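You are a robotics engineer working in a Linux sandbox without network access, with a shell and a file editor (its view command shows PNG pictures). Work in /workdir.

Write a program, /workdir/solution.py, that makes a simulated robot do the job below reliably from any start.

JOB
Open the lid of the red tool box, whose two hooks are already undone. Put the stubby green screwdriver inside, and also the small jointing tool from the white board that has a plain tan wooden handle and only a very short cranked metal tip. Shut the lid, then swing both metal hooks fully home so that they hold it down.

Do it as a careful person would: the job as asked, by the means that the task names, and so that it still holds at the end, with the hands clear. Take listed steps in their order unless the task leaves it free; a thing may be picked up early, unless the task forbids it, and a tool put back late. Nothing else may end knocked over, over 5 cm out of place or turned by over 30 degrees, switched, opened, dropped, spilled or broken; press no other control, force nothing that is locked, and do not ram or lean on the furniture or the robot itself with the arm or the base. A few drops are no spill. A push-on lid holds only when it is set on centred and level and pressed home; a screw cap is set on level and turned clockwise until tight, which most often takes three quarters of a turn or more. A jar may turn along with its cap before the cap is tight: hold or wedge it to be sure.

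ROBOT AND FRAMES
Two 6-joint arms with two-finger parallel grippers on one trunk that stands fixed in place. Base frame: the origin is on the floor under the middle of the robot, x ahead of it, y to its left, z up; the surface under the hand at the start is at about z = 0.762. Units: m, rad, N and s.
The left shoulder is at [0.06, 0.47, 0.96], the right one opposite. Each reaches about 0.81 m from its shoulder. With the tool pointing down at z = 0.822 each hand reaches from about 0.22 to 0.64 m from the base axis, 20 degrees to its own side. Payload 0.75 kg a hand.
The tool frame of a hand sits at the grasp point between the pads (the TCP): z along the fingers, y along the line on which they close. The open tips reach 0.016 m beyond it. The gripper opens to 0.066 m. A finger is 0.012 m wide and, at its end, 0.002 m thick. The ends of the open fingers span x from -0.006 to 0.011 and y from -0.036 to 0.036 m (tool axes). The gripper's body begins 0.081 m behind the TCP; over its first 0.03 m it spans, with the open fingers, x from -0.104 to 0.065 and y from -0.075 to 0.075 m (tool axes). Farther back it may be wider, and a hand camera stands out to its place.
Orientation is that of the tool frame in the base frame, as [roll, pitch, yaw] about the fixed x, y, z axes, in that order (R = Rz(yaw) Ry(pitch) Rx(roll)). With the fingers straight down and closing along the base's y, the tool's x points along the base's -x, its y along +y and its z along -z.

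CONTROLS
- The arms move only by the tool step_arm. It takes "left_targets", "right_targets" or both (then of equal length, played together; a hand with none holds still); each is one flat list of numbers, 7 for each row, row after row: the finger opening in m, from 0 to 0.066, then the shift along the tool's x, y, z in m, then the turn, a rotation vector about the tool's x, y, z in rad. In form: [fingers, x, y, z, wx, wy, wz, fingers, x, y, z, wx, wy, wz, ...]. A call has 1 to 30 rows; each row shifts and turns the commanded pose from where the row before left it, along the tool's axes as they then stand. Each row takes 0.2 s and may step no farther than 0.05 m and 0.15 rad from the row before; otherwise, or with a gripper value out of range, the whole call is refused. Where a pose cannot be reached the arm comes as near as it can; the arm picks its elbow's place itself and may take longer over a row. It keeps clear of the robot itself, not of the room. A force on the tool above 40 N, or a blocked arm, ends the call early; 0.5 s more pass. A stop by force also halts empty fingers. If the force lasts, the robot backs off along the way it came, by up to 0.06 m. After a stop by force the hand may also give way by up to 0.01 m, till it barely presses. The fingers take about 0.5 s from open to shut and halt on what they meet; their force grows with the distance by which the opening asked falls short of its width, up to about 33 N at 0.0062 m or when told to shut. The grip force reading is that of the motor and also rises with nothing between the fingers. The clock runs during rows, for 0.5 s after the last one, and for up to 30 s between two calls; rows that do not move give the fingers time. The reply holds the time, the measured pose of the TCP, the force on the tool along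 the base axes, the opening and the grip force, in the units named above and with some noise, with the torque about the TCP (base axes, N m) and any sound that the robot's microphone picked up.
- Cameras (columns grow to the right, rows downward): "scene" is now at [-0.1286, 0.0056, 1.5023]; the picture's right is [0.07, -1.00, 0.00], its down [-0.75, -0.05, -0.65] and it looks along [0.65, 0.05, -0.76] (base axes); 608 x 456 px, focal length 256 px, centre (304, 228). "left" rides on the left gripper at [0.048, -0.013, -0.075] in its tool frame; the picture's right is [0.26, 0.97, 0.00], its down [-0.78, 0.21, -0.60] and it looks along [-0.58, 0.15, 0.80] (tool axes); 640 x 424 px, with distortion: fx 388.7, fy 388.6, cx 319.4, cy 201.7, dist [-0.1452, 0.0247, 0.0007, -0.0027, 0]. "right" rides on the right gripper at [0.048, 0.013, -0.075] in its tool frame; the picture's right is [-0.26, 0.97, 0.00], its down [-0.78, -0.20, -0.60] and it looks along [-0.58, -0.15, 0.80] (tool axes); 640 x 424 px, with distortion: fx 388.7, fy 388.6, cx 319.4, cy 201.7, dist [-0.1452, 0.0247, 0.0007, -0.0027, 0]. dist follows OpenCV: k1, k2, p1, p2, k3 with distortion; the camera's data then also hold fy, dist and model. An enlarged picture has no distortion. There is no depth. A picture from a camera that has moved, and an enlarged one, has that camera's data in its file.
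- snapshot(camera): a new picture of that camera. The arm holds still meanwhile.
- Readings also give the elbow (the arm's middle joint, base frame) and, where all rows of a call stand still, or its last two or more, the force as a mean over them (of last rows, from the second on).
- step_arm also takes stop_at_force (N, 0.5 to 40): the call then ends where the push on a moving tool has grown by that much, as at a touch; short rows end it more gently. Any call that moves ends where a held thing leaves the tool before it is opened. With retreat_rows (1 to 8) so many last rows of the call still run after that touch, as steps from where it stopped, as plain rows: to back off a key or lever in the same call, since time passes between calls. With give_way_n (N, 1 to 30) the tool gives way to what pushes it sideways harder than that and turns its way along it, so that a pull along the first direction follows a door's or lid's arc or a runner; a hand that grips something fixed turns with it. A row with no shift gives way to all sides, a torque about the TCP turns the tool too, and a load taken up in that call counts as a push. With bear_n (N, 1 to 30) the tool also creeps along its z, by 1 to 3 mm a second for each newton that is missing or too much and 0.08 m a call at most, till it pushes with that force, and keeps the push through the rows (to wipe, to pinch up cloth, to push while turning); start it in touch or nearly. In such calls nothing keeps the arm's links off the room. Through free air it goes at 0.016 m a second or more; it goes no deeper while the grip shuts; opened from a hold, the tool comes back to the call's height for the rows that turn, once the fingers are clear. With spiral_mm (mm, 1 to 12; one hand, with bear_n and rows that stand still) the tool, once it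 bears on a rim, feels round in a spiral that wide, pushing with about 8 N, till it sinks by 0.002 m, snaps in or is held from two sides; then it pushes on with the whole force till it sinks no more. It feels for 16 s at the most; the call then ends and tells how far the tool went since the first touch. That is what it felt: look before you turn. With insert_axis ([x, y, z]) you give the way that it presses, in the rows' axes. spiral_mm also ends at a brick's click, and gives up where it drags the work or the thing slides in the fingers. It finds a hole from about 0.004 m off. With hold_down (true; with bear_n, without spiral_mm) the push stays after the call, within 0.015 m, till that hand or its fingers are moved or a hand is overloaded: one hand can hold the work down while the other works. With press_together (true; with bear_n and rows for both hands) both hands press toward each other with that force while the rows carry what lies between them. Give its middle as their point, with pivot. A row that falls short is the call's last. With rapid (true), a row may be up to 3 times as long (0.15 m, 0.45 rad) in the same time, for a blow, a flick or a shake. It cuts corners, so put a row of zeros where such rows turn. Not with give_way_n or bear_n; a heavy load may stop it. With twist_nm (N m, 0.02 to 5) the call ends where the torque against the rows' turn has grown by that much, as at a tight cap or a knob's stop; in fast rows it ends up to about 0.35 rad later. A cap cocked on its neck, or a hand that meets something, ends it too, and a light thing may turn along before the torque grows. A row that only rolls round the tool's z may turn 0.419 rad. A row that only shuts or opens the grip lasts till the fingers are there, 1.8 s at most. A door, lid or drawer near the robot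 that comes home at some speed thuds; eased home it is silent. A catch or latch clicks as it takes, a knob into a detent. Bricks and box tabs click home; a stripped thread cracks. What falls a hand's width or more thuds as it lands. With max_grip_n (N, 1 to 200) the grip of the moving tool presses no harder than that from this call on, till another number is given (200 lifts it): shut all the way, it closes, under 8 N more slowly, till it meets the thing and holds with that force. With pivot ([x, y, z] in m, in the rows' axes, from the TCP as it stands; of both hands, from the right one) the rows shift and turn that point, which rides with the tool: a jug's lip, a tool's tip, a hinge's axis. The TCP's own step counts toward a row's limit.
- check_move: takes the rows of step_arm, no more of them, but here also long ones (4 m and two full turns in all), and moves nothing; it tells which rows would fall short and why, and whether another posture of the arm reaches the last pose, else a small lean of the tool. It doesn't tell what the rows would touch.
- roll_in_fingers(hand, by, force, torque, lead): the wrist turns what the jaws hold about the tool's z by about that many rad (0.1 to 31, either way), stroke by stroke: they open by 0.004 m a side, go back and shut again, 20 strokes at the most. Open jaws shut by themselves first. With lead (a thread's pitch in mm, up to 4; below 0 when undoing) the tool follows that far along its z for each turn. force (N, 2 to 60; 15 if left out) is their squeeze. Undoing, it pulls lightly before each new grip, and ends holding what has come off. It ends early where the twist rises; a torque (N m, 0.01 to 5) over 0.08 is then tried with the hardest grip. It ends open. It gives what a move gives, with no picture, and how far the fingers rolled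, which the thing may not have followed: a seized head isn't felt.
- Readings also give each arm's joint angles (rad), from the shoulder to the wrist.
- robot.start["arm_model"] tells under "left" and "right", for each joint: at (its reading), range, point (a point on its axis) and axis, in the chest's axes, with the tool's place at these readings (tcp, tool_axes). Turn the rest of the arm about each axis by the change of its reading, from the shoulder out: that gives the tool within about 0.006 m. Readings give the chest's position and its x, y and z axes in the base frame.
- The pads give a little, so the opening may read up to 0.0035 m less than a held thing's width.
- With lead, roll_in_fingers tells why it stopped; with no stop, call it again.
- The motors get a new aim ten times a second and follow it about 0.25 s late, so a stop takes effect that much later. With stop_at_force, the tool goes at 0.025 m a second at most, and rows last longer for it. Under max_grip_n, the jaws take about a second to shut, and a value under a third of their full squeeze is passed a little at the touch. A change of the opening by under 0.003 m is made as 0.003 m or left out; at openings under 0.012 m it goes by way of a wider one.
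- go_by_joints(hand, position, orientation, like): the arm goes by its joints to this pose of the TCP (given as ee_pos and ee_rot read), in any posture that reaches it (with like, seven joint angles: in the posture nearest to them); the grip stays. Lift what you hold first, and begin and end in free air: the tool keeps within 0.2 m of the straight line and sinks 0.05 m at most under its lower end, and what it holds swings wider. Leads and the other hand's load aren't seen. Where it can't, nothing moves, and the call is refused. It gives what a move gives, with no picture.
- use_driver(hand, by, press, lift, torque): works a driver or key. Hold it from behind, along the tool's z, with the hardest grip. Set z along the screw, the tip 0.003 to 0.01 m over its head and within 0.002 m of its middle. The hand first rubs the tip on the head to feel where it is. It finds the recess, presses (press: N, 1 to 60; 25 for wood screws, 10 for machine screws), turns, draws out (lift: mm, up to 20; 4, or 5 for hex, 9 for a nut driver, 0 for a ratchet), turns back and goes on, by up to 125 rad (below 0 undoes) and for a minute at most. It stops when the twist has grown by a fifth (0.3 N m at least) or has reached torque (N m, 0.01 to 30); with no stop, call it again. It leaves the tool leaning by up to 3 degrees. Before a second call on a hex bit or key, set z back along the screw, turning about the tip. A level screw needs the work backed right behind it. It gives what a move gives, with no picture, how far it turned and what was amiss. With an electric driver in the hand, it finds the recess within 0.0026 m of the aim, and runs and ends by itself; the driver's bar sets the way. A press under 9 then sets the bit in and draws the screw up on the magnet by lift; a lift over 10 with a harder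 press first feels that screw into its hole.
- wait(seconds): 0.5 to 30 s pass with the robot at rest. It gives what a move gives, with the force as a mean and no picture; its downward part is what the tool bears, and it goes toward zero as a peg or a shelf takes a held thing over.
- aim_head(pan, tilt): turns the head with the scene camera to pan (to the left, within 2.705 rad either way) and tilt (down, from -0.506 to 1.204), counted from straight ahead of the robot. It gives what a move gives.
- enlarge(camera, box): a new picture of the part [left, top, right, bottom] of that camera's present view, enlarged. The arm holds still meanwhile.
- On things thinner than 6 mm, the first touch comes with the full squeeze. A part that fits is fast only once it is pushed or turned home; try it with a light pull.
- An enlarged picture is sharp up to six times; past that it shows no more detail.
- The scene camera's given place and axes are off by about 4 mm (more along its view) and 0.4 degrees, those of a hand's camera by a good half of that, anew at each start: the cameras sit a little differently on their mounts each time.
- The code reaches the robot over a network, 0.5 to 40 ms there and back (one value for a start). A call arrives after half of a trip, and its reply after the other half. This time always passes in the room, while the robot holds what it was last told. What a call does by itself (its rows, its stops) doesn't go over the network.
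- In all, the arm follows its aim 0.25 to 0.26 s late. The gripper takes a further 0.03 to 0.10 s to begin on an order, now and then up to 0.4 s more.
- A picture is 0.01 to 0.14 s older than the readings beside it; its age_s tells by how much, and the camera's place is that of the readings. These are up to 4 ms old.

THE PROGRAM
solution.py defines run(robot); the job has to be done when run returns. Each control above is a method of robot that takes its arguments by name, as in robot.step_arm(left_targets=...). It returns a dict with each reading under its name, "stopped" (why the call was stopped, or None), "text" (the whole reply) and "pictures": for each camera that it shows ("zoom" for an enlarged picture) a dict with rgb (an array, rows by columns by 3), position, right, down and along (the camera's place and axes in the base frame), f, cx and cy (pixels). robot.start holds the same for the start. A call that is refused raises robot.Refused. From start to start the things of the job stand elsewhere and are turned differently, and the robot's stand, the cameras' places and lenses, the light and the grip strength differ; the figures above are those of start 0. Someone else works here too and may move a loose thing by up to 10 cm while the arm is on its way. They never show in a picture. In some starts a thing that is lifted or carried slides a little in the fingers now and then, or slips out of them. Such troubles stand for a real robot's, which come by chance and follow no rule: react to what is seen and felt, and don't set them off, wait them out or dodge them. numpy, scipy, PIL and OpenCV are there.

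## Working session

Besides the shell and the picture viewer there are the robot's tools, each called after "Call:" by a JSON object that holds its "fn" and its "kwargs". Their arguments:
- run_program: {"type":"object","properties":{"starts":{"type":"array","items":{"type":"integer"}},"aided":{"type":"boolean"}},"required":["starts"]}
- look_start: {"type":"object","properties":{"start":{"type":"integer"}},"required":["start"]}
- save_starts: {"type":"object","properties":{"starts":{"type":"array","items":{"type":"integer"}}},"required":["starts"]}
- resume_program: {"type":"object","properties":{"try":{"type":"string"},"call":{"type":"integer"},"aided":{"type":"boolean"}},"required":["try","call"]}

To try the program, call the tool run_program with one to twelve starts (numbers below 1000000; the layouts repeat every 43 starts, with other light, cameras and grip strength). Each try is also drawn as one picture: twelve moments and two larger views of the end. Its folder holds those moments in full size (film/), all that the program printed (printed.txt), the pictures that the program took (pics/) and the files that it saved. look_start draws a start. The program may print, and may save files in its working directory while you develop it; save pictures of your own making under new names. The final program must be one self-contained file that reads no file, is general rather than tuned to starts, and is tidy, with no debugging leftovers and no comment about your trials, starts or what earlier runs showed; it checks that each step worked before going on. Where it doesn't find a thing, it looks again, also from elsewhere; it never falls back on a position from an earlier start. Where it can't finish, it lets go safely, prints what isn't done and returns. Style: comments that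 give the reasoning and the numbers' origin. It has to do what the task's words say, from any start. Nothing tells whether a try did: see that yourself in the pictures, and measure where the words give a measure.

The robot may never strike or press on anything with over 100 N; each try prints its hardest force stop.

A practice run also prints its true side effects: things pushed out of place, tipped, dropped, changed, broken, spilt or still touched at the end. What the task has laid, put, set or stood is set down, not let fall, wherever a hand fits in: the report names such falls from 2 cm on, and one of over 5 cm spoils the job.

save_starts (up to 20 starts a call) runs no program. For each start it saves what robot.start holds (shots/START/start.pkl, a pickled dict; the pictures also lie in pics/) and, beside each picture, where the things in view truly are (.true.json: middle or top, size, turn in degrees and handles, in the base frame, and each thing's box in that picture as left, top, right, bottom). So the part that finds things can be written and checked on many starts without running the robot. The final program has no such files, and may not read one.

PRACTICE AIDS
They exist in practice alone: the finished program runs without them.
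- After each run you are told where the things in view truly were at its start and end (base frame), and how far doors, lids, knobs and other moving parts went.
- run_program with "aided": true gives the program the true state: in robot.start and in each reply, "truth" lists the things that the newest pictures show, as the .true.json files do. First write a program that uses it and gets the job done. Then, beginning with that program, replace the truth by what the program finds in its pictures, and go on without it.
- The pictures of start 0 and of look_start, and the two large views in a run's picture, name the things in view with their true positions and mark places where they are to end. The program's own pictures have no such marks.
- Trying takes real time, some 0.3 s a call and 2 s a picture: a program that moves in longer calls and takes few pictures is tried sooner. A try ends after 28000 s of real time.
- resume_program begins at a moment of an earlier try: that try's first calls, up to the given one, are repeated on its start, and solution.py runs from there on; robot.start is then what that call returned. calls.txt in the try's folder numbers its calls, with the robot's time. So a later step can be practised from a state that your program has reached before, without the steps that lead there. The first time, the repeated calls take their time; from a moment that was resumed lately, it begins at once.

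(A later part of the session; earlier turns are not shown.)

View /workdir/view/a.png

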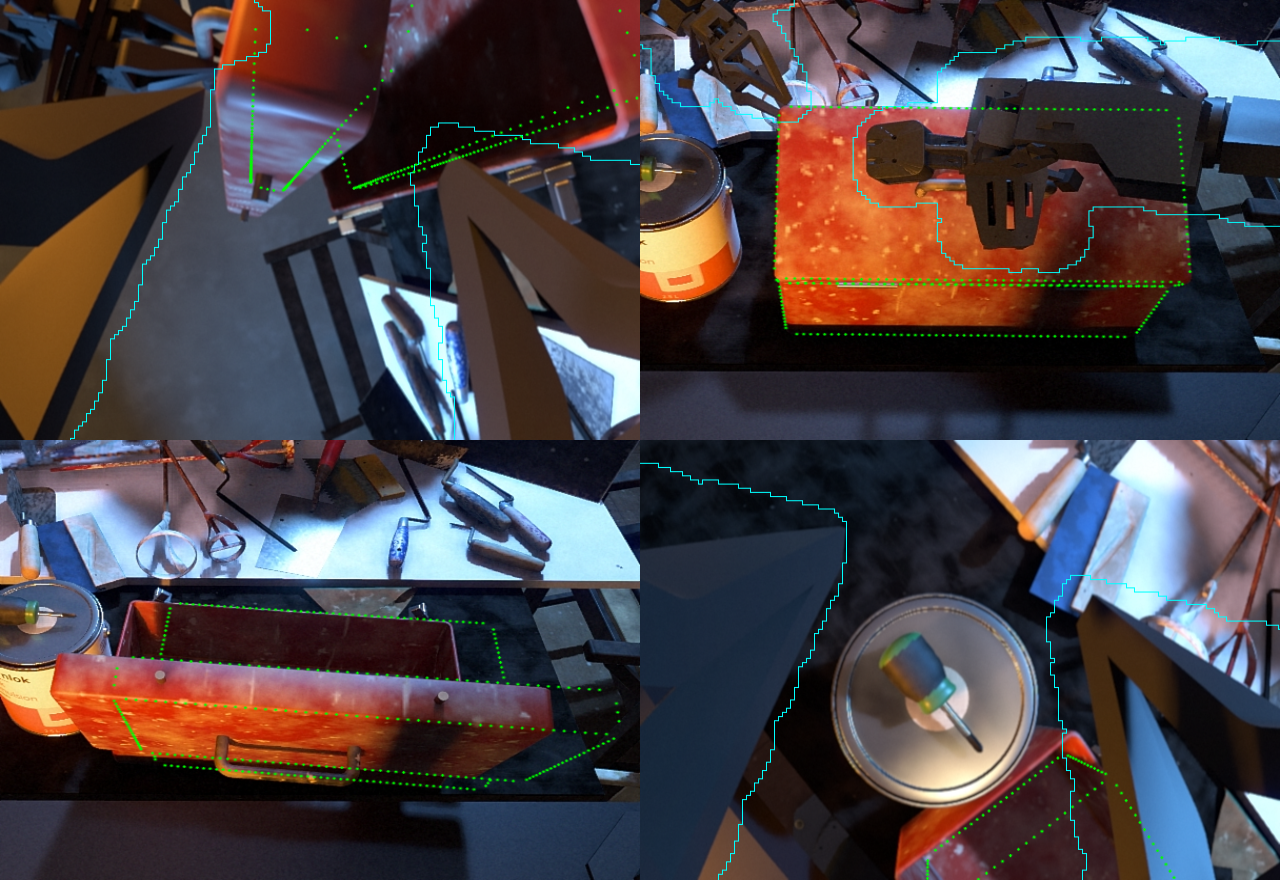

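```bash
cd /workdir; wc -l src/*.py dev/z_log.py; cat src/a_geom.py
```

```text
  389 src/a_geom.py
  286 src/b_plans.py
  342 src/c_sight.py
  152 src/d_arm.py
  146 src/e_things.py
  647 src/f_job.py
   53 dev/z_log.py
 2015 total
import itertools
from collections import namedtuple
from contextlib import suppress
from functools import partial

import cv2
import numpy as np
from scipy.interpolate import interp1d
from scipy.ndimage import maximum_filter1d
from scipy.spatial.transform import Rotation

# ---------------------------------------------------------------- measures (m, rad)
TABLE = 0.762                      # height of the bench top, as given
# The tool box in its own frame: origin under its middle, x toward the hooks, y along the
# hinge, z up.  Measured on enlarged pictures.
HALF_W, HALF_L = 0.095, 0.2
RIM, LID_TOP, WALL = 0.12, 0.162, 0.003
HINGE = np.array([-0.097, 0, RIM])
LID_OPEN = np.radians(105)         # the lid rests on its stop here
BAR_Z, BAR_HALF, BAR_R = 0.194, 0.06, 0.006            # the lid's handle
HOOK_Y, HOOK_Z = 0.11, 0.092       # the hooks' pivots; a hook stands upright when home
HOOK_UNDONE = np.radians(50)       # an undone hook rests on its stop here, leaning outward
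PIN_Z = 0.139
# A hook's boss, arm, head and thumb tab, as corners in its frame (y points outward).
HOOK_PARTS = np.array([[(2, -7, -7), (8, 16, 10)], [(2, 6, 10), (8, 16, 52)],
                       [(2, -8, 52), (8, 16, 64)], [(8, 8, 44), (26, 16, 64)]]) / 1000
ENDS = -1, 1                       # the box's ends, and the hooks there, go by the sign of their y
TIN_R, TIN_TOP = 0.074, 0.923      # the paint tin
BOARD_TOP = 0.78                   # the white board

# The two tools, each in a frame at the middle of its handle with x toward the tip: the handle's
# radius and half length, its outline as (x, radius), the line of the metal as (x, y), and the
# pitch and roll at which the tool comes to rest.
Tool = namedtuple("Tool", "name radius half outline metal pitch roll overs")
SCREWDRIVER = Tool("screwdriver", 0.0168, 0.027,
                   ((-0.027, 0.004), (-0.0245, 0.012), (-0.019, 0.0175), (0, 0.017),
                    (0.008, 0.0155), (0.015, 0.0132), (0.022, 0.0135), (0.026, 0.0105)),
                   ((0.027, 0), (0.065, 0)), 0.06, 0, (0,))
JOINTER = Tool("jointer", 0.013, 0.06,
               ((-0.059, 0.002), (-0.058, 0.007), (-0.052, 0.0105), (-0.025, 0.0125), (0.01, 0.013),
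                (0.045, 0.0115), (0.056, 0.009), (0.059, 0.003)),
               ((0.0605, 0), (0.0655, -0.056), (0.103, -0.0545)), 0, 0.19, (0, 1))
METAL_R = 0.0028
TOOLS = SCREWDRIVER, JOINTER

# The arm's links, from the lengths between the axes in the robot's arm model.
UPPER, FORE, HAND, CRANK = 0.3058, 0.3, 0.2, 0.1959
OPEN = 0.066
TIP = np.array([0.003, 0, 0.016])  # the middle of the shut finger tips, in the tool frame
X, Y, Z = np.eye(3)
LEFT, RIGHT = -1, 1                # the arms mirror each other, so a side is also a sign
NAME = {LEFT: "left", RIGHT: "right"}


class Trouble(Exception):
    """A step that can't be finished."""


# ---------------------------------------------------------------- poses: 4x4, also in stacks
def unit(v):
    v = np.asarray(v, float)
    return v / np.linalg.norm(v, axis=-1, keepdims=True)


def shift(p):
    p = np.asarray(p, float)
    T = np.zeros(p.shape[:-1] + (4, 4)) + np.eye(4)
    T[..., :3, 3] = p
    return T


def turn(axis, angle):
    """Rotation about the x, y or z axis (0, 1, 2)."""
    angle = np.asarray(angle, float)
    T = np.zeros(angle.shape + (4, 4)) + np.eye(4)
    i, j = (axis + 1) % 3, (axis + 2) % 3
    T[..., i, i] = T[..., j, j] = np.cos(angle)
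    T[..., j, i] = np.sin(angle)
    T[..., i, j] = -np.sin(angle)
    return T


def slide(axis, length):
    return shift(np.asarray(length, float)[..., None] * np.eye(3)[axis])


def nudge(v):
    """Pose from a shift and a rotation vector."""
    T = shift(v[:3])
    T[:3, :3] = Rotation.from_rotvec(v[3:]).as_matrix()
    return T


def twist(T):
    """Shift and rotation vector of a pose."""
    return np.r_[T[:3, 3], Rotation.from_matrix(T[:3, :3]).as_rotvec()]


def inv(T):
    return np.linalg.inv(T)


def place(T, points):
    """Points (n, 3) of a frame, carried by its pose or stack of poses."""
    return np.asarray(points, float) @ np.swapaxes(T[..., :3, :3], -1, -2) + T[..., None, :3, 3]


def grid(*axes):
    """All combinations of the values, one array for each axis."""
    return [a.ravel() for a in np.meshgrid(*axes, indexing="ij")]


def degrees(first, last, step):
    return np.radians(np.arange(first, last + step / 2, step))


def on_bench(x, y, yaw, z=TABLE):
    return shift(np.stack(np.broadcast_arrays(x, y, z), -1)) @ turn(2, yaw)


def yaw_of(T):
    return np.arctan2(T[..., 1, 0], T[..., 0, 0])


def between(first, last, t):
    """The pose at the fraction t of the straight way from one pose to another."""
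    return first @ nudge(t * twist(inv(first) @ last))


def apart(a, b):
    """Distance and angle between two poses."""
    v = twist(inv(a) @ b)
    return np.linalg.norm(v[:3]), np.linalg.norm(v[3:])


def best_first(options):
    return sorted(options, key=lambda option: -option[0])


DOWN = turn(1, np.pi)              # fingers straight down, closing along y
# Points all round the box, 25 mm apart and a little above the bench.
OUTLINE = np.array([(x * HALF_W / 4, y * HALF_L / 8, 0.03) for x in range(-4, 5)
                    for y in range(-8, 9) if abs(x) == 4 or abs(y) == 8])


def lid_pose(angle):
    """Carries what belongs to the shut lid to this opening angle, in the box frame."""
    return shift(HINGE) @ turn(1, -np.asarray(angle)) @ shift(-HINGE)


def lying(tool, states):
    """Poses of a tool at rest, from (x, y, z, yaw, over): a cranked tip may lie to either side."""
    x, y, z, yaw, over = np.moveaxis(states, -1, 0)
    roll = np.where(over, np.pi - tool.roll, tool.roll)
    return on_bench(x, y, yaw, z) @ turn(1, tool.pitch) @ turn(0, roll)


def hook_pose(end, angle):
    """Frame of the hook at the box's +y or -y end: z along its arm, x out of the face."""
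    return shift([HALF_W, end * HOOK_Y, HOOK_Z]) @ turn(0, -end * np.asarray(angle))


# ---------------------------------------------------------------- the arms' kinematics
def shoulder(side):
    return np.array([0.06, -0.47 * side, 0.96])


def links(side, q):
    """Poses of the elbow, the wrist and the tool for joint angles (..., 6)."""
    q = np.moveaxis(np.asarray(q, float), -1, 0)
    elbow = shift(shoulder(side)) @ turn(2, side * q[0]) @ turn(1, q[1] + CRANK) @ slide(2, UPPER)
    wrist = elbow @ turn(1, q[2] - CRANK) @ slide(2, FORE)
    tool = wrist @ turn(2, side * q[3]) @ turn(1, q[4]) @ turn(2, side * q[5]) @ slide(2, HAND)
    return elbow, wrist, tool


def tool_pose(side, q):
    return links(side, q)[2]


def joints(side, T):
    """Joint angles (elbow up, wrist bent forward) for tool poses, and the reach to spare.

    The reach to spare is in metres; what the joints have left to their limits is counted
    in at 0.12 m a radian.  Below zero a pose is not used: a stretched arm reads its own
    friction as a large force, and a straight wrist turns wildly.
    """
    v = T[..., :3, 3] - HAND * T[..., :3, 2] - shoulder(side)
    far = np.linalg.norm(v, axis=-1)
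    d = np.clip(far, 0.05, UPPER + FORE - 1e-6)
    heading = np.arctan2(v[..., 1], v[..., 0])
    lean = (np.arctan2(np.hypot(v[..., 0], v[..., 1]), v[..., 2])
            - np.arccos((UPPER ** 2 + d ** 2 - FORE ** 2) / (2 * UPPER * d)))
    bend = np.arccos((d ** 2 - UPPER ** 2 - FORE ** 2) / (2 * UPPER * FORE))
    M = turn(1, -lean - bend) @ turn(2, -heading) @ T
    q = np.stack([side * heading, lean - CRANK, bend + CRANK,
                  side * np.arctan2(M[..., 1, 2], M[..., 0, 2]),
                  np.arccos(np.clip(M[..., 2, 2], -1, 1)),
                  side * np.arctan2(M[..., 2, 1], -M[..., 2, 0])], -1)
    room = np.minimum(q - [-1.5, -1.3, -1, -2.3, 0.2, -2.93], [2.3, 1.17, 2.85, 2.3, 2.1, 2.93] - q)
    return q, np.minimum(0.587 - far, 0.12 * room.min(-1))


# ---------------------------------------------------------------- keeping clear
def finger_size(z):
    """Thickness and x span of a finger at tool z: a pyramid, as the pictures show it."""
    back = np.minimum(0.016 - z, 0.058)
    return 0.002 + 0.46 * back, -0.003 - 0.32 * back, 0.009 + 0.36 * back


def hand_balls(opening):
    """The gripper as balls (x, y, z, radius), the body's with 4 mm to spare."""
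    balls = []
    for z in (0.015, 0.009, 0.001, -0.009, -0.021, -0.035, -0.05, -0.068):
        thick, x0, x1 = finger_size(z)
        r = thick / 2
        balls += [(x, s * (opening / 2 + r), z, r)
                  for x in np.linspace(x0 + 0.8 * r, x1 - 0.8 * r, 3) for s in (-1, 1)]
    balls += [(x, y, -0.097, 0.021)                                   # the rail
              for x in (-0.026, 0, 0.026) for y in np.linspace(-0.064, 0.064, 7)]
    balls += [(0.05, y, -0.08, 0.02) for y in (-0.012, 0.012)]        # the hand camera
    balls += [(x, y, z, 0.022)                                        # the bracket opposite
              for x, z in ((-0.05, -0.115), (-0.07, -0.115), (-0.092, -0.1))
              for y in (-0.01, 0.01)]
    balls += [(0, 0, z, 0.043) for z in (-0.14, -0.17, -0.2)]         # the wrist
    return np.array(balls)


def arm_balls(side, q, opening, load=None):
    """Centres (..., n, 3) and radii (n) of balls that cover an arm and what it holds."""
    elbow, wrist, tool = links(side, q)
    hand = hand_balls(opening) if load is None else np.r_[hand_balls(opening), load]
    along = np.outer(np.linspace(0, -0.26, 7), Z)
    centres = [place(tool, hand[:, :3]), place(wrist, along), place(elbow, along[:5])]
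    return (np.concatenate(centres, -2),
            np.r_[hand[:, 3], [0.047] * 7, 0.068, [0.055] * 4])


def tool_balls(tool, pose):
    """A tool that lies at this pose, as balls."""
    along = np.linspace(-1, 1, 5) * (tool.half - 0.7 * tool.radius)
    balls = [(x, 0, 0, tool.radius) for x in along]
    for a, b in zip(tool.metal, tool.metal[1:]):
        balls += [(x, y, 0, 0.005) for x, y in np.linspace(a, b, 4)]
    balls = np.array(balls)
    return np.c_[place(pose, balls[:, :3]), balls[:, 3]]


def middle_of(tool, pose):
    """The point half way between a tool's two ends."""
    return tool_balls(tool, pose)[[0, -1], :3].mean(0)


def block(T, low, high, weight=1):
    """A solid cuboid between two corners in the frame T.

    A gap to it counts weight times, for things that the fingers are meant to come close to.
    """
    low, high = np.asarray(low, float), np.asarray(high, float)
    return inv(T @ shift((low + high) / 2)), np.abs(high - low) / 2, weight


def tool_solids(tool, pose):
    """A block round the handle and one round the metal."""
    return [block(pose, (part[:, :3] - part[:, 3:]).min(0), (part[:, :3] + part[:, 3:]).max(0))
            for part in np.split(tool_balls(tool, np.eye(4)), [5])]


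def tray(T, z0, z1):
    """Four walls of the box's outline between two heights."""
    w, l = HALF_W, HALF_L
    return ([block(T, (s * w, -l, z0), (s * (w - WALL), l, z1)) for s in (-1, 1)]
            + [block(T, (-w, s * l, z0), (w, s * (l - WALL), z1)) for s in (-1, 1)])


def box_solids(box, angle, handle=True, hooks=True):
    """The box with its lid at this angle; the part to be worked on can be left out."""
    lid = box @ lid_pose(angle)
    if angle < 0.1:
        solids = [block(box, (-HALF_W, -HALF_L, 0), (HALF_W, HALF_L, LID_TOP))]
    else:
        solids = tray(box, 0, RIM) + tray(lid, RIM, LID_TOP)
        solids.append(block(lid, (-HALF_W, -HALF_L, LID_TOP - WALL), (HALF_W, HALF_L, LID_TOP)))
    if handle:
        solids.append(block(lid, (-BAR_R, -BAR_HALF - BAR_R, LID_TOP),
                            (BAR_R, BAR_HALF + BAR_R, BAR_Z + BAR_R)))
    for end in (-1, 1):
        solids.append(block(lid @ shift([HALF_W, end * HOOK_Y, PIN_Z]),
                            (0, -0.004, -0.004), (0.012, 0.004, 0.004)))
        if hooks:
            solids.append(block(box, (HALF_W, end * 0.095, 0.075),
                                (HALF_W + 0.026, end * 0.175, RIM + 0.025)))
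    return solids


def slab(top, weight=1):
    """Everything in front of the robot up to this height."""
    return block(np.eye(4), (0, -2, 0), (2, 2, top), weight)


def tin_solids(tin, weight=1):
    """The tin as an eight-sided pillar, a little wider for the ears of its bail."""
    half = (TIN_R + 0.004) * np.array([1, np.tan(np.pi / 8), 0])
    return [block(shift([*tin, 0]) @ turn(2, a), -half, half + TIN_TOP * Z, weight)
            for a in degrees(0, 135, 45)]


# The robot's own deck and the mast of its head.
BODY = [block(np.eye(4), (-1, -0.6, 0), (0.185, 0.6, 0.84)),
        block(np.eye(4), (-1, -0.25, 0), (0, 0.25, 2))]


def arm_solids(side, q):
    """An arm as an obstacle for the other one."""
    elbow, wrist, tool = links(side, q)
    return [block(tool, (-0.025, -0.05, -0.08), (0.03, 0.05, 0.016)),
            block(tool, (-0.115, -0.085, -0.135), (0.075, 0.085, -0.06)),
            block(tool, (-0.045, -0.045, -0.24), (0.045, 0.045, -0.12)),
            block(wrist, (-0.05, -0.05, -FORE), (0.05, 0.05, 0.04)),
            block(elbow, (-0.06, -0.06, -UPPER), (0.06, 0.06, 0.06))]


def clearance(centres, radii, solids):
    """The narrowest gap between each set of balls and the solids; below zero they meet."""
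    gap = np.full(centres.shape[:-2], 1.0)
    flat = centres.reshape(-1, 3).T
    for into, half, weight in solids:
        d = np.abs(into[:3, :3] @ flat + into[:3, 3:]) - half[:, None]
        away = np.sqrt((np.maximum(d, 0) ** 2).sum(0)) + np.minimum(d.max(0), 0)
        gap = np.minimum(gap, weight * (away.reshape(centres.shape[:-1]) - radii).min(-1))
    return gap


Plan = namedtuple("Plan", "merit side opening path")


def merits(side, paths, openings, scenes):
    """As in best_plans, but for every path, and falling steeply where the gap closes."""
    q, spare = joints(side, paths)
    gap = np.min([clearance(*arm_balls(side, q[:, step], openings[step]), scenes[step])
                  for step in range(len(scenes))], 0)
    spare = spare.min(1) - np.maximum(np.abs(np.diff(q, axis=1)).max((1, 2)) - 1, 0)
    return (np.minimum(np.minimum(gap, 0.012), 3 * gap - 0.006)
            + np.minimum(np.minimum(spare, 0.03) / 3, spare))


def best_plans(paths, cost, openings, scenes, sides=(LEFT, RIGHT), load=None, count=1):
    """The best of many tool paths (n, steps, 4, 4), for any of the arms named.

    openings and scenes hold the finger opening and the solids for each step.  A path's merit
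    is in metres: its narrowest gap, counted up to 12 mm, and a third of its reach to spare,
    counted up to 30 mm, less its cost.  Paths are checked in the order of the merit that they
    could have at best, so most never need it.
    """
    plans = []
    for side in sides:
        q, spare = joints(side, paths)
        spare = spare.min(1)
        smooth = np.abs(np.diff(q, axis=1)).max((1, 2), initial=0) < 1.0
        base = np.minimum(np.minimum(spare, 0.03) / 3, spare) - cost
        order = np.argsort(-base)
        order = order[(smooth & (spare > -0.01))[order]]
        for first in range(0, len(order), 100):
            bar = plans[-1].merit if len(plans) == count else -1
            batch = order[first:first + 100]
            gap = np.full(len(batch), 0.012)
            if base[batch[0]] + gap[0] <= bar:
                break
            for step in range(len(scenes)):
                balls = arm_balls(side, q[batch, step], openings[step], load)
                gap = np.minimum(gap, clearance(*balls, scenes[step]))
                alive = (gap > 0.001) & (gap + base[batch] > bar)
                batch, gap = batch[alive], gap[alive]
            plans += [Plan(g + base[i], side, openings[0], paths[i]) for i, g in zip(batch, gap)]
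            plans = sorted(plans, key=lambda plan: -plan.merit)[:count]
    return plans


def best_plan(*args, **named):
    return next(iter(best_plans(*args, **named)), None)


def merit(plan):
    return plan.merit if plan else -1


def chain(*parts):
    """Joins poses (n, 4, 4) and paths (n, steps, 4, 4) into paths."""
    return np.concatenate([p if p.ndim == 4 else p[:, None] for p in parts], 1)
```

```bash
cd /workdir; cat src/b_plans.py
```

```text
# ---------------------------------------------------------------- ways to do each step
# Each planner lays out a family of hand paths and lets best_plan choose.  The small costs
# prefer upright, central holds where reach and clearance leave the choice.
FLIPS = (0, np.pi)
BAR_OPENING = 0.04                 # leaves 14 mm on either side of the handle's bar
RELAY = np.radians(27)             # lid angle at which a finger fits well under its edge


def plan_handle(box, room, first, last, sides):
    """Hold the lid's handle while the lid goes from one angle to another.

    The round bar rolls between the pads, so the hand need not turn as far as the lid does.
    The path: standing off, the swing, standing off.
    """
    lean, pitch0, pitch1, flip, along = grid(degrees(-50, 50, 10), degrees(-40, 40, 10),
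                                             degrees(-30, 50, 10), FLIPS, (-0.025, 0, 0.025))
    along = along * (1 + 0.5 * (along * lean < -0.005))    # tips that lean inward miss the posts
    t = np.linspace(0, 1, 3 + int(abs(last - first) / 0.3))
    angles = first + t * (last - first)
    pitch = pitch0[:, None] + t * (pitch1 - pitch0)[:, None]
    swing = (box @ lid_pose(angles) @ shift(BAR_Z * Z) @ slide(1, along)[:, None] @ turn(1, pitch)
             @ (turn(0, lean) @ DOWN @ turn(2, flip + np.pi / 2) @ slide(2, 0.002))[:, None])
    off = slide(2, -0.07)
    cost = 0.002 * np.abs(pitch1 - pitch0) + 0.002 * (pitch0 ** 2 + pitch1 ** 2 + lean ** 2)
    openings = [BAR_OPENING] * 2 + [2 * BAR_R] * (len(t) - 2) + [BAR_OPENING] * 2
    scenes = [room + box_solids(box, a, handle=False) for a in np.r_[first, angles, last]]
    return best_plan(chain(swing[:, 0] @ off, swing, swing[:, -1] @ off),
                     cost + 0.02 * np.abs(along), openings, scenes, sides)


def plan_fork(box, room, holder, side):
    """Carry the lid between RELAY and wide open with the open fingers astride its front wall.

    holder is the other arm, which has the lid's handle at the lower end of this swing.
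    The path: standing off, the swing upward, standing off.  The swing's second pose is 12 mm
    higher than its first, where the lower finger just bears the lid.
    """
    lean, lag0, lag1, flip, along, deeper = grid(
        degrees(-50, 50, 10), degrees(-10, 30, 10), degrees(10, 50, 10), FLIPS,
        (-0.165, -0.14, -0.075, -0.04, 0, 0.04, 0.075, 0.14, 0.165), (0, 0.012, 0.024))
    t = np.r_[0, 0.045, np.linspace(0, 1, 7)[1:]]
    angles = RELAY + t * (LID_OPEN - RELAY)
    lag = lag0[:, None] + t * (lag1 - lag0)[:, None]
    astride = (shift([HALF_W, 0, (RIM + LID_TOP) / 2]) @ slide(0, -np.outer(deeper, t))
               @ slide(1, along)[:, None] @ turn(1, lag + np.pi / 2)
               @ (turn(0, lean) @ DOWN @ turn(2, flip + np.pi / 2) @ slide(2, 0.02))[:, None])
    # Past upright the lid rests on the outer finger, which has to reach 15 mm over its edge.
    tips = place(astride[:, -1], [TIP + Y * OPEN / 2, TIP - Y * OPEN / 2]) - HINGE
    overlap = (np.hypot(HALF_W - HINGE[0], LID_TOP - RIM)
               - np.hypot(tips[..., 0], tips[..., 2]).max(1))
    cost = 0.002 * (lag0 ** 2 + lag1 ** 2 + lean ** 2) + 2 * np.maximum(0.015 - overlap, 0)
    swing, off = box @ lid_pose(angles) @ astride, slide(2, -0.07)
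    scenes = [room + box_solids(box, a) for a in np.r_[RELAY, angles, LID_OPEN]]
    scenes[:3] = [solids + holder for solids in scenes[:3]]
    return best_plan(chain(swing[:, 0] @ off, swing, swing[:, -1] @ off), cost, [OPEN] * 10,
                     scenes, [side])


def plan_lid(box, room):
    """Plans for the handle and, where one hand can't follow it all the way, for the fork."""
    alone = plan_handle(box, room, 0, LID_OPEN, (LEFT, RIGHT))
    options = [(merit(alone), alone, None)]
    for side in (LEFT, RIGHT) if merit(alone) < 0.008 else ():
        handle = plan_handle(box, room, 0, RELAY, [side])
        if handle:
            holder = arm_solids(side, joints(side, handle.path[-2])[0])
            fork = plan_fork(box, room, holder, -side)
            options.append((min(merit(handle), merit(fork)), handle, fork))
    return max(options, key=lambda option: option[0])


def plan_hook(box, room, end, seed=0):
    """Push a hook's tab along its arc with one finger tip, from undone to home.

    The path: standing off, a finger's width outside the tab, the arc.  The solid tab is kept
    12 mm ahead of the tip throughout, so that no other part of the hand meets it much sooner.
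    Behind the box there is too little room and reach for a grid, so a random search finds the
    hand's lean, tilt and roll and the tip's place on the tab, at both ends of the arc.
    """
    t = np.linspace(0, 1, 5)
    angles = (1 - t) * (HOOK_UNDONE + 0.25)
    hooks = box @ hook_pose(end, angles)
    low, high = HOOK_PARTS[3] * [1, end, 1]
    fixed = room + box_solids(box, 0, hooks=False)
    scenes = [fixed + [block(box @ hook_pose(end, a), low, high, 1.5)]
              for a in np.r_[HOOK_UNDONE, np.minimum(angles - 0.23, HOOK_UNDONE)]]

    def lay_out(states, finger):
        lean, tilt, roll, proud, radius = (np.c_[1 - t, t] @ states).transpose(2, 0, 1)
        hand = turn(2, yaw_of(box)) @ turn(0, -end * lean) @ turn(1, tilt) @ DOWN @ turn(2, roll)
        tips = hooks @ shift(np.stack([proud, 0 * proud + high[1], radius], -1))
        arc = shift(tips[..., :3, 3]) @ hand @ shift(-TIP - finger * Y * OPEN / 2)
        # The tip pushes best with its end or its flat pad, so either should face along the arc.
        ahead = (-end * hooks[:, :3, 1:2] * hand[..., :3, :3]).sum(-2)
        facing = np.hypot(np.maximum(ahead[..., 2], 0), np.maximum(-finger * ahead[..., 1], 0))
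        cost = (0.01 * (1 - facing) + 80 * (proud - 0.018) ** 2 + 80 * (radius - 0.053) ** 2
                + 0.0005 * lean ** 2).max(1) + 0.003 * np.ptp(states, axis=1).sum(1)
        return chain(arc[:, 0] @ slide(2, -0.06), arc), cost

    random, plans = np.random.default_rng(seed), []
    for side, finger in itertools.product(NAME, (-1, 1)):
        states = random.uniform([-0.5, -0.3, -np.pi, 0.018, 0.053], [1.5, 0.8, np.pi, 0.022, 0.056],
                                (1000, 1, 5)).repeat(2, 1)
        for spread in np.geomspace(1, 0.05, 8):
            paths, cost = lay_out(states, finger)
            worth = merits(side, paths, [OPEN] * 6, scenes) - cost
            best = np.argsort(-worth)[:12]
            if worth[best[0]] < -0.02 - 0.1 * spread:
                break
            steps = random.normal(size=(12, 15, 1, 5)) + 0.5 * random.normal(size=(12, 15, 2, 5))
            steps[:, 0] = 0
            states = np.concatenate(states[best, None] + spread * steps * [0.2, 0.1, 0.25, 0.002, 0.002])
        plans.append(Plan(worth[best[0]], side, OPEN, paths[best[0]]))
    return max(plans, key=merit)


def plan_picks(tool, pose, room, site=0):
    """Ways to take a lying tool by its handle, the best one for each lean of each hand.

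    The finger tips go a few millimetres past the handle's axis, if possible at the site wished
    (-1 to 1 along the handle).  They open 11 mm a side: enough for the aim's error, and narrow
    enough for tools that lie beside.  Close to a wall they open less, so that the hand can lean
    away from it without one finger digging into the ground.
    The path: standing off with the camera on the tool, above it, at it, lifted.
    """
    pose = on_bench(*pose[:2, 3], yaw_of(pose), pose[2, 3])
    under = block(pose, (-0.07, -0.07, -0.2), (0.07, 0.07, -tool.radius), 3)
    plans = []
    for gap, rolls, dips in ((0.011, degrees(-14, 14, 7), tool.radius - np.array([0.005, 0.008])),
                             (0.006, degrees(-32, 32, 8), [0.004])):
        skew, roll, along, dip = grid(degrees(-20, 20, 10), rolls,
                                      np.array([-0.5, -0.2, 0, 0.2, 0.5]) * tool.half, dips)
        for side, pitch, flip in itertools.product(NAME, degrees(-60, 60, 10), FLIPS):
            hold = (pose @ slide(0, along) @ turn(2, skew) @ turn(0, roll) @ slide(2, -dip)
                    @ turn(1, pitch) @ DOWN @ turn(2, flip) @ shift(-TIP))
            over = slide(2, 0.04) @ hold
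            cost = (0.004 * pitch ** 2 + 0.015 * roll ** 2 + 0.03 * skew ** 2 + max(dips) - dip
                    + 0.1 * np.abs(along - site * tool.half) * (1 + 2 * abs(site)) + (0.011 - gap))
            paths = chain(over @ shift([0.02, 0, -0.05]), over, hold, slide(2, 0.07) @ hold)
            plans += best_plans(paths, cost, [2 * (tool.radius + gap)] * 4, [room + [under]] * 4,
                                [side])
        if max(map(merit, plans), default=-1) > 0.005:
            break
    return sorted(plans, key=merit, reverse=True)


def grasp_of(pose, hand):
    """The hand's pose in the tool's frame, once the closing pads have squared the tool up."""
    held = inv(pose) @ hand
    skew = np.arctan(-held[0, 1] / held[1, 1])
    along = place(held, [TIP])[0, 0]
    return slide(0, along) @ turn(2, -skew) @ slide(0, -along) @ held


def plan_put(tool, grasp, box, room, side):
    """Lay a tool on the floor of the open box; grasp is the hand's pose in the tool's frame.

    The path runs from the floor up to above the rim.
    """
    # Where the hand can't lean as it did at the pick, the tool is set down on one end, with
    # its middle at most 2 cm higher than it will lie.
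    slants = np.array([0, -0.5, 0.5, -1, 1]) * 0.024 / (tool.half + 0.016)
    x, y, yaw, slant, roll, aslant = grid(
        np.linspace(-0.04, 0.04, 5), np.linspace(-0.14, 0.14, 11), degrees(0, 345, 15),
        slants, degrees(-12, 12, 12), (0, 0.6))
    rest = lying(tool, np.array([0, 0, 0, 0, grasp[2, 2] > 0]))
    closing = (rest @ grasp)[:3, 1]        # roll counts from where this line is level
    laid = turn(2, yaw) @ turn(1, slant) @ turn(0, roll - np.arctan(closing[2] / closing[1])) @ rest
    balls = tool_balls(tool, np.eye(4))
    height = WALL + 0.002 - (place(laid, balls[:, :3])[..., 2] - balls[:, 3]).min(1)
    down = box @ shift(np.c_[x, y, height]) @ laid @ grasp
    way = Z - aslant[:, None] * down[:, :3, 2] * [1, 1, 0]
    cost = 0.3 * (height - WALL - 0.002 - tool.radius) + 0.01 * (slant ** 2 + roll ** 2)
    solids = [slab(TABLE, 3)] + room + box_solids(box, LID_OPEN)
    return best_plan(chain(*(shift(up * way) @ down for up in (0, 0.05, 0.1, 0.15))),
                     cost + 0.002 * aslant + 0.005 * np.abs(y), [2 * tool.radius + 0.018] * 4,
                     [solids] * 4, [side], tool_balls(tool, inv(grasp)))


def plan_stow(tool, pose, box, room, site=0, enough=0.012):
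    """The merit of the best pick that also lets the hand lay the tool in the box, and that pick.

    What a pick would lack even with no box there is not counted against the box's place.
    """
    excused = 0.012 - min(max(map(merit, plan_picks(tool, pose, room, site)), default=0), 0.012)
    best, failed = (-1, None), []
    for pick in plan_picks(tool, pose, room + box_solids(box, LID_OPEN), site):
        if best[0] >= min(pick.merit + excused, enough):
            break
        if any(pick.side == other.side and apart(pick.path[2], other.path[2])[1] < 0.4
               for other in failed):
            continue
        put = plan_put(tool, grasp_of(pose, pick.path[2]), box, room, pick.side)
        if put:
            best = max(best, (min(pick.merit + excused, put.merit), pick), key=lambda b: b[0])
        else:
            failed.append(pick)
    return best


def plan_slide(first, last, room):
    """Slide the open box from one pose to another, with a hand pinching each of its end walls.

    Returns a plan for each end, or None.  The path: standing off, the way, standing off.
    """
    t = np.linspace(0, 1, 5)
    boxes = np.array([between(first, last, share) for share in t])
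    gaps = clearance(place(boxes, OUTLINE), 0, room)
    if gaps.min() < min(gaps[0] - 0.001, 0.01):
        return [None]
    scenes = [room + box_solids(box, LID_OPEN) for box in (first, *boxes, last)]
    across, pitch, lean0, lean1, depth, flip = grid(
        np.linspace(-0.06, 0.06, 7), degrees(-35, 35, 7), *[degrees(-28, 28, 7)] * 2,
        (0.012, 0.02), FLIPS)
    lean = lean0[:, None] + t * (lean1 - lean0)[:, None]
    cost = (0.002 * pitch ** 2 + 0.01 * (lean0 ** 2 + lean1 ** 2) + 0.02 * np.abs(across)
            + 0.3 * (0.02 - depth))
    half = slide(2, -depth / 2)            # a leaning pinch centres half way down to the tips
    pinch = ((slide(0, across) @ half)[:, None] @ turn(0, lean)
             @ (half @ turn(1, pitch) @ DOWN @ turn(2, flip) @ shift(-TIP))[:, None])
    plans = []
    for end in ENDS:
        way = boxes @ shift([0, end * (HALF_L - WALL / 2), RIM]) @ pinch
        off = way @ slide(2, -0.06)
        plans.append(best_plan(chain(off[:, 0], way, off[:, -1]), cost, [BAR_OPENING] * 7, scenes,
                               [LEFT if end * first[1, 1] > 0 else RIGHT]))
    return plans


def plan_view(target, distance, wish, side, mount, near, solids):
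    """Put a hand's camera so that it sees the target, if possible along the direction wished.

    mount is the camera's pose on the hand; near are joint angles not to stray far from.
    """
    heading, tilt, roll, farther = grid(degrees(0, 340, 20), degrees(5, 65, 10),
                                        degrees(0, 340, 20), (1, 1.25))
    camera = (shift(target) @ turn(2, heading) @ turn(1, np.pi - tilt) @ turn(2, roll)
              @ slide(2, -distance * farther))
    sight = camera[:, :3, 2]
    hand = camera @ turn(0, 0.15) @ inv(mount)     # low in the picture the fingers are wider apart
    cost = (0.05 * (1 - sight @ unit(wish)) + 0.01 * (farther - 1)
            + 0.001 * ((joints(side, hand)[0] - near) ** 2).sum(1))
    cost += hidden(np.asarray(target) + 0.02 * Z, camera[:, :3, 3], solids) * 0.05
    padded = [(into, half + 0.015, weight) for into, half, weight in solids]
    return best_plan(hand[:, None], cost, [OPEN], [padded], [side])


def plan_travel(side, start, goal, opening, solids, load=None):
    """Joint angles along a short free way between two postures, or None.

    The straight way competes with random detours over two corners, mostly upward.  A way keeps
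    25 mm clear, less near an end that is itself closer to something.  A load is carried low and
    not beyond its way's ends, where the bench may end too.
    """
    def tips(q):
        return tool_pose(side, q)[..., :3, 3]

    def free(ways):
        far = np.linalg.norm(tips(ways)[..., None, :] - ends, axis=-1)
        wanted = np.minimum((gaps - 0.002 + 0.15 * far).min(-1), 0.025)
        return (clearance(*arm_balls(side, ways, opening, load), solids) > wanted).all(-1)

    ends = tips([start, goal])
    gaps = clearance(*arm_balls(side, [start, goal], opening, load), solids)
    random, count = np.random.default_rng(0), 2000
    shares = np.c_[random.choice([0, 0.3], count), random.choice([0.7, 1], count)][..., None]
    detours = random.normal([0, -0.5, 0.1, 0, 0, 0], [0.4, 0.4, 0.5, 0.5, 0.4, 0.3], (count, 2, 6))
    corners = start + shares * (goal - start) + np.linspace(0, 1, count)[:, None, None] * detours
    same, spare = joints(side, tool_pose(side, corners))
    usable = (spare.min(1) > 0) & (np.abs(same - corners).max((1, 2)) < 1e-4)
    usable[0] = True
    corners = np.array([[start, *pair, goal] for pair in corners[usable]])
    ways = interp1d(range(4), corners, axis=1)(np.linspace(0, 3, 145))
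    coarse = ways[:, ::8]
    track = tips(coarse)
    cost = (np.linalg.norm(np.diff(track, axis=1), axis=2).sum(1)
            + 0.2 * np.linalg.norm(np.diff(corners, axis=1), axis=2).sum(1))
    if load is not None:
        cost += np.abs(track - np.clip(track, ends.min(0), ends.max(0))).max(1) @ [3, 10, 3]
    for batch in np.array_split(np.argsort(cost), 1 + len(cost) // 20):
        for way in ways[batch[free(coarse[batch])]]:
            if free(way):
                return way
    return None
```

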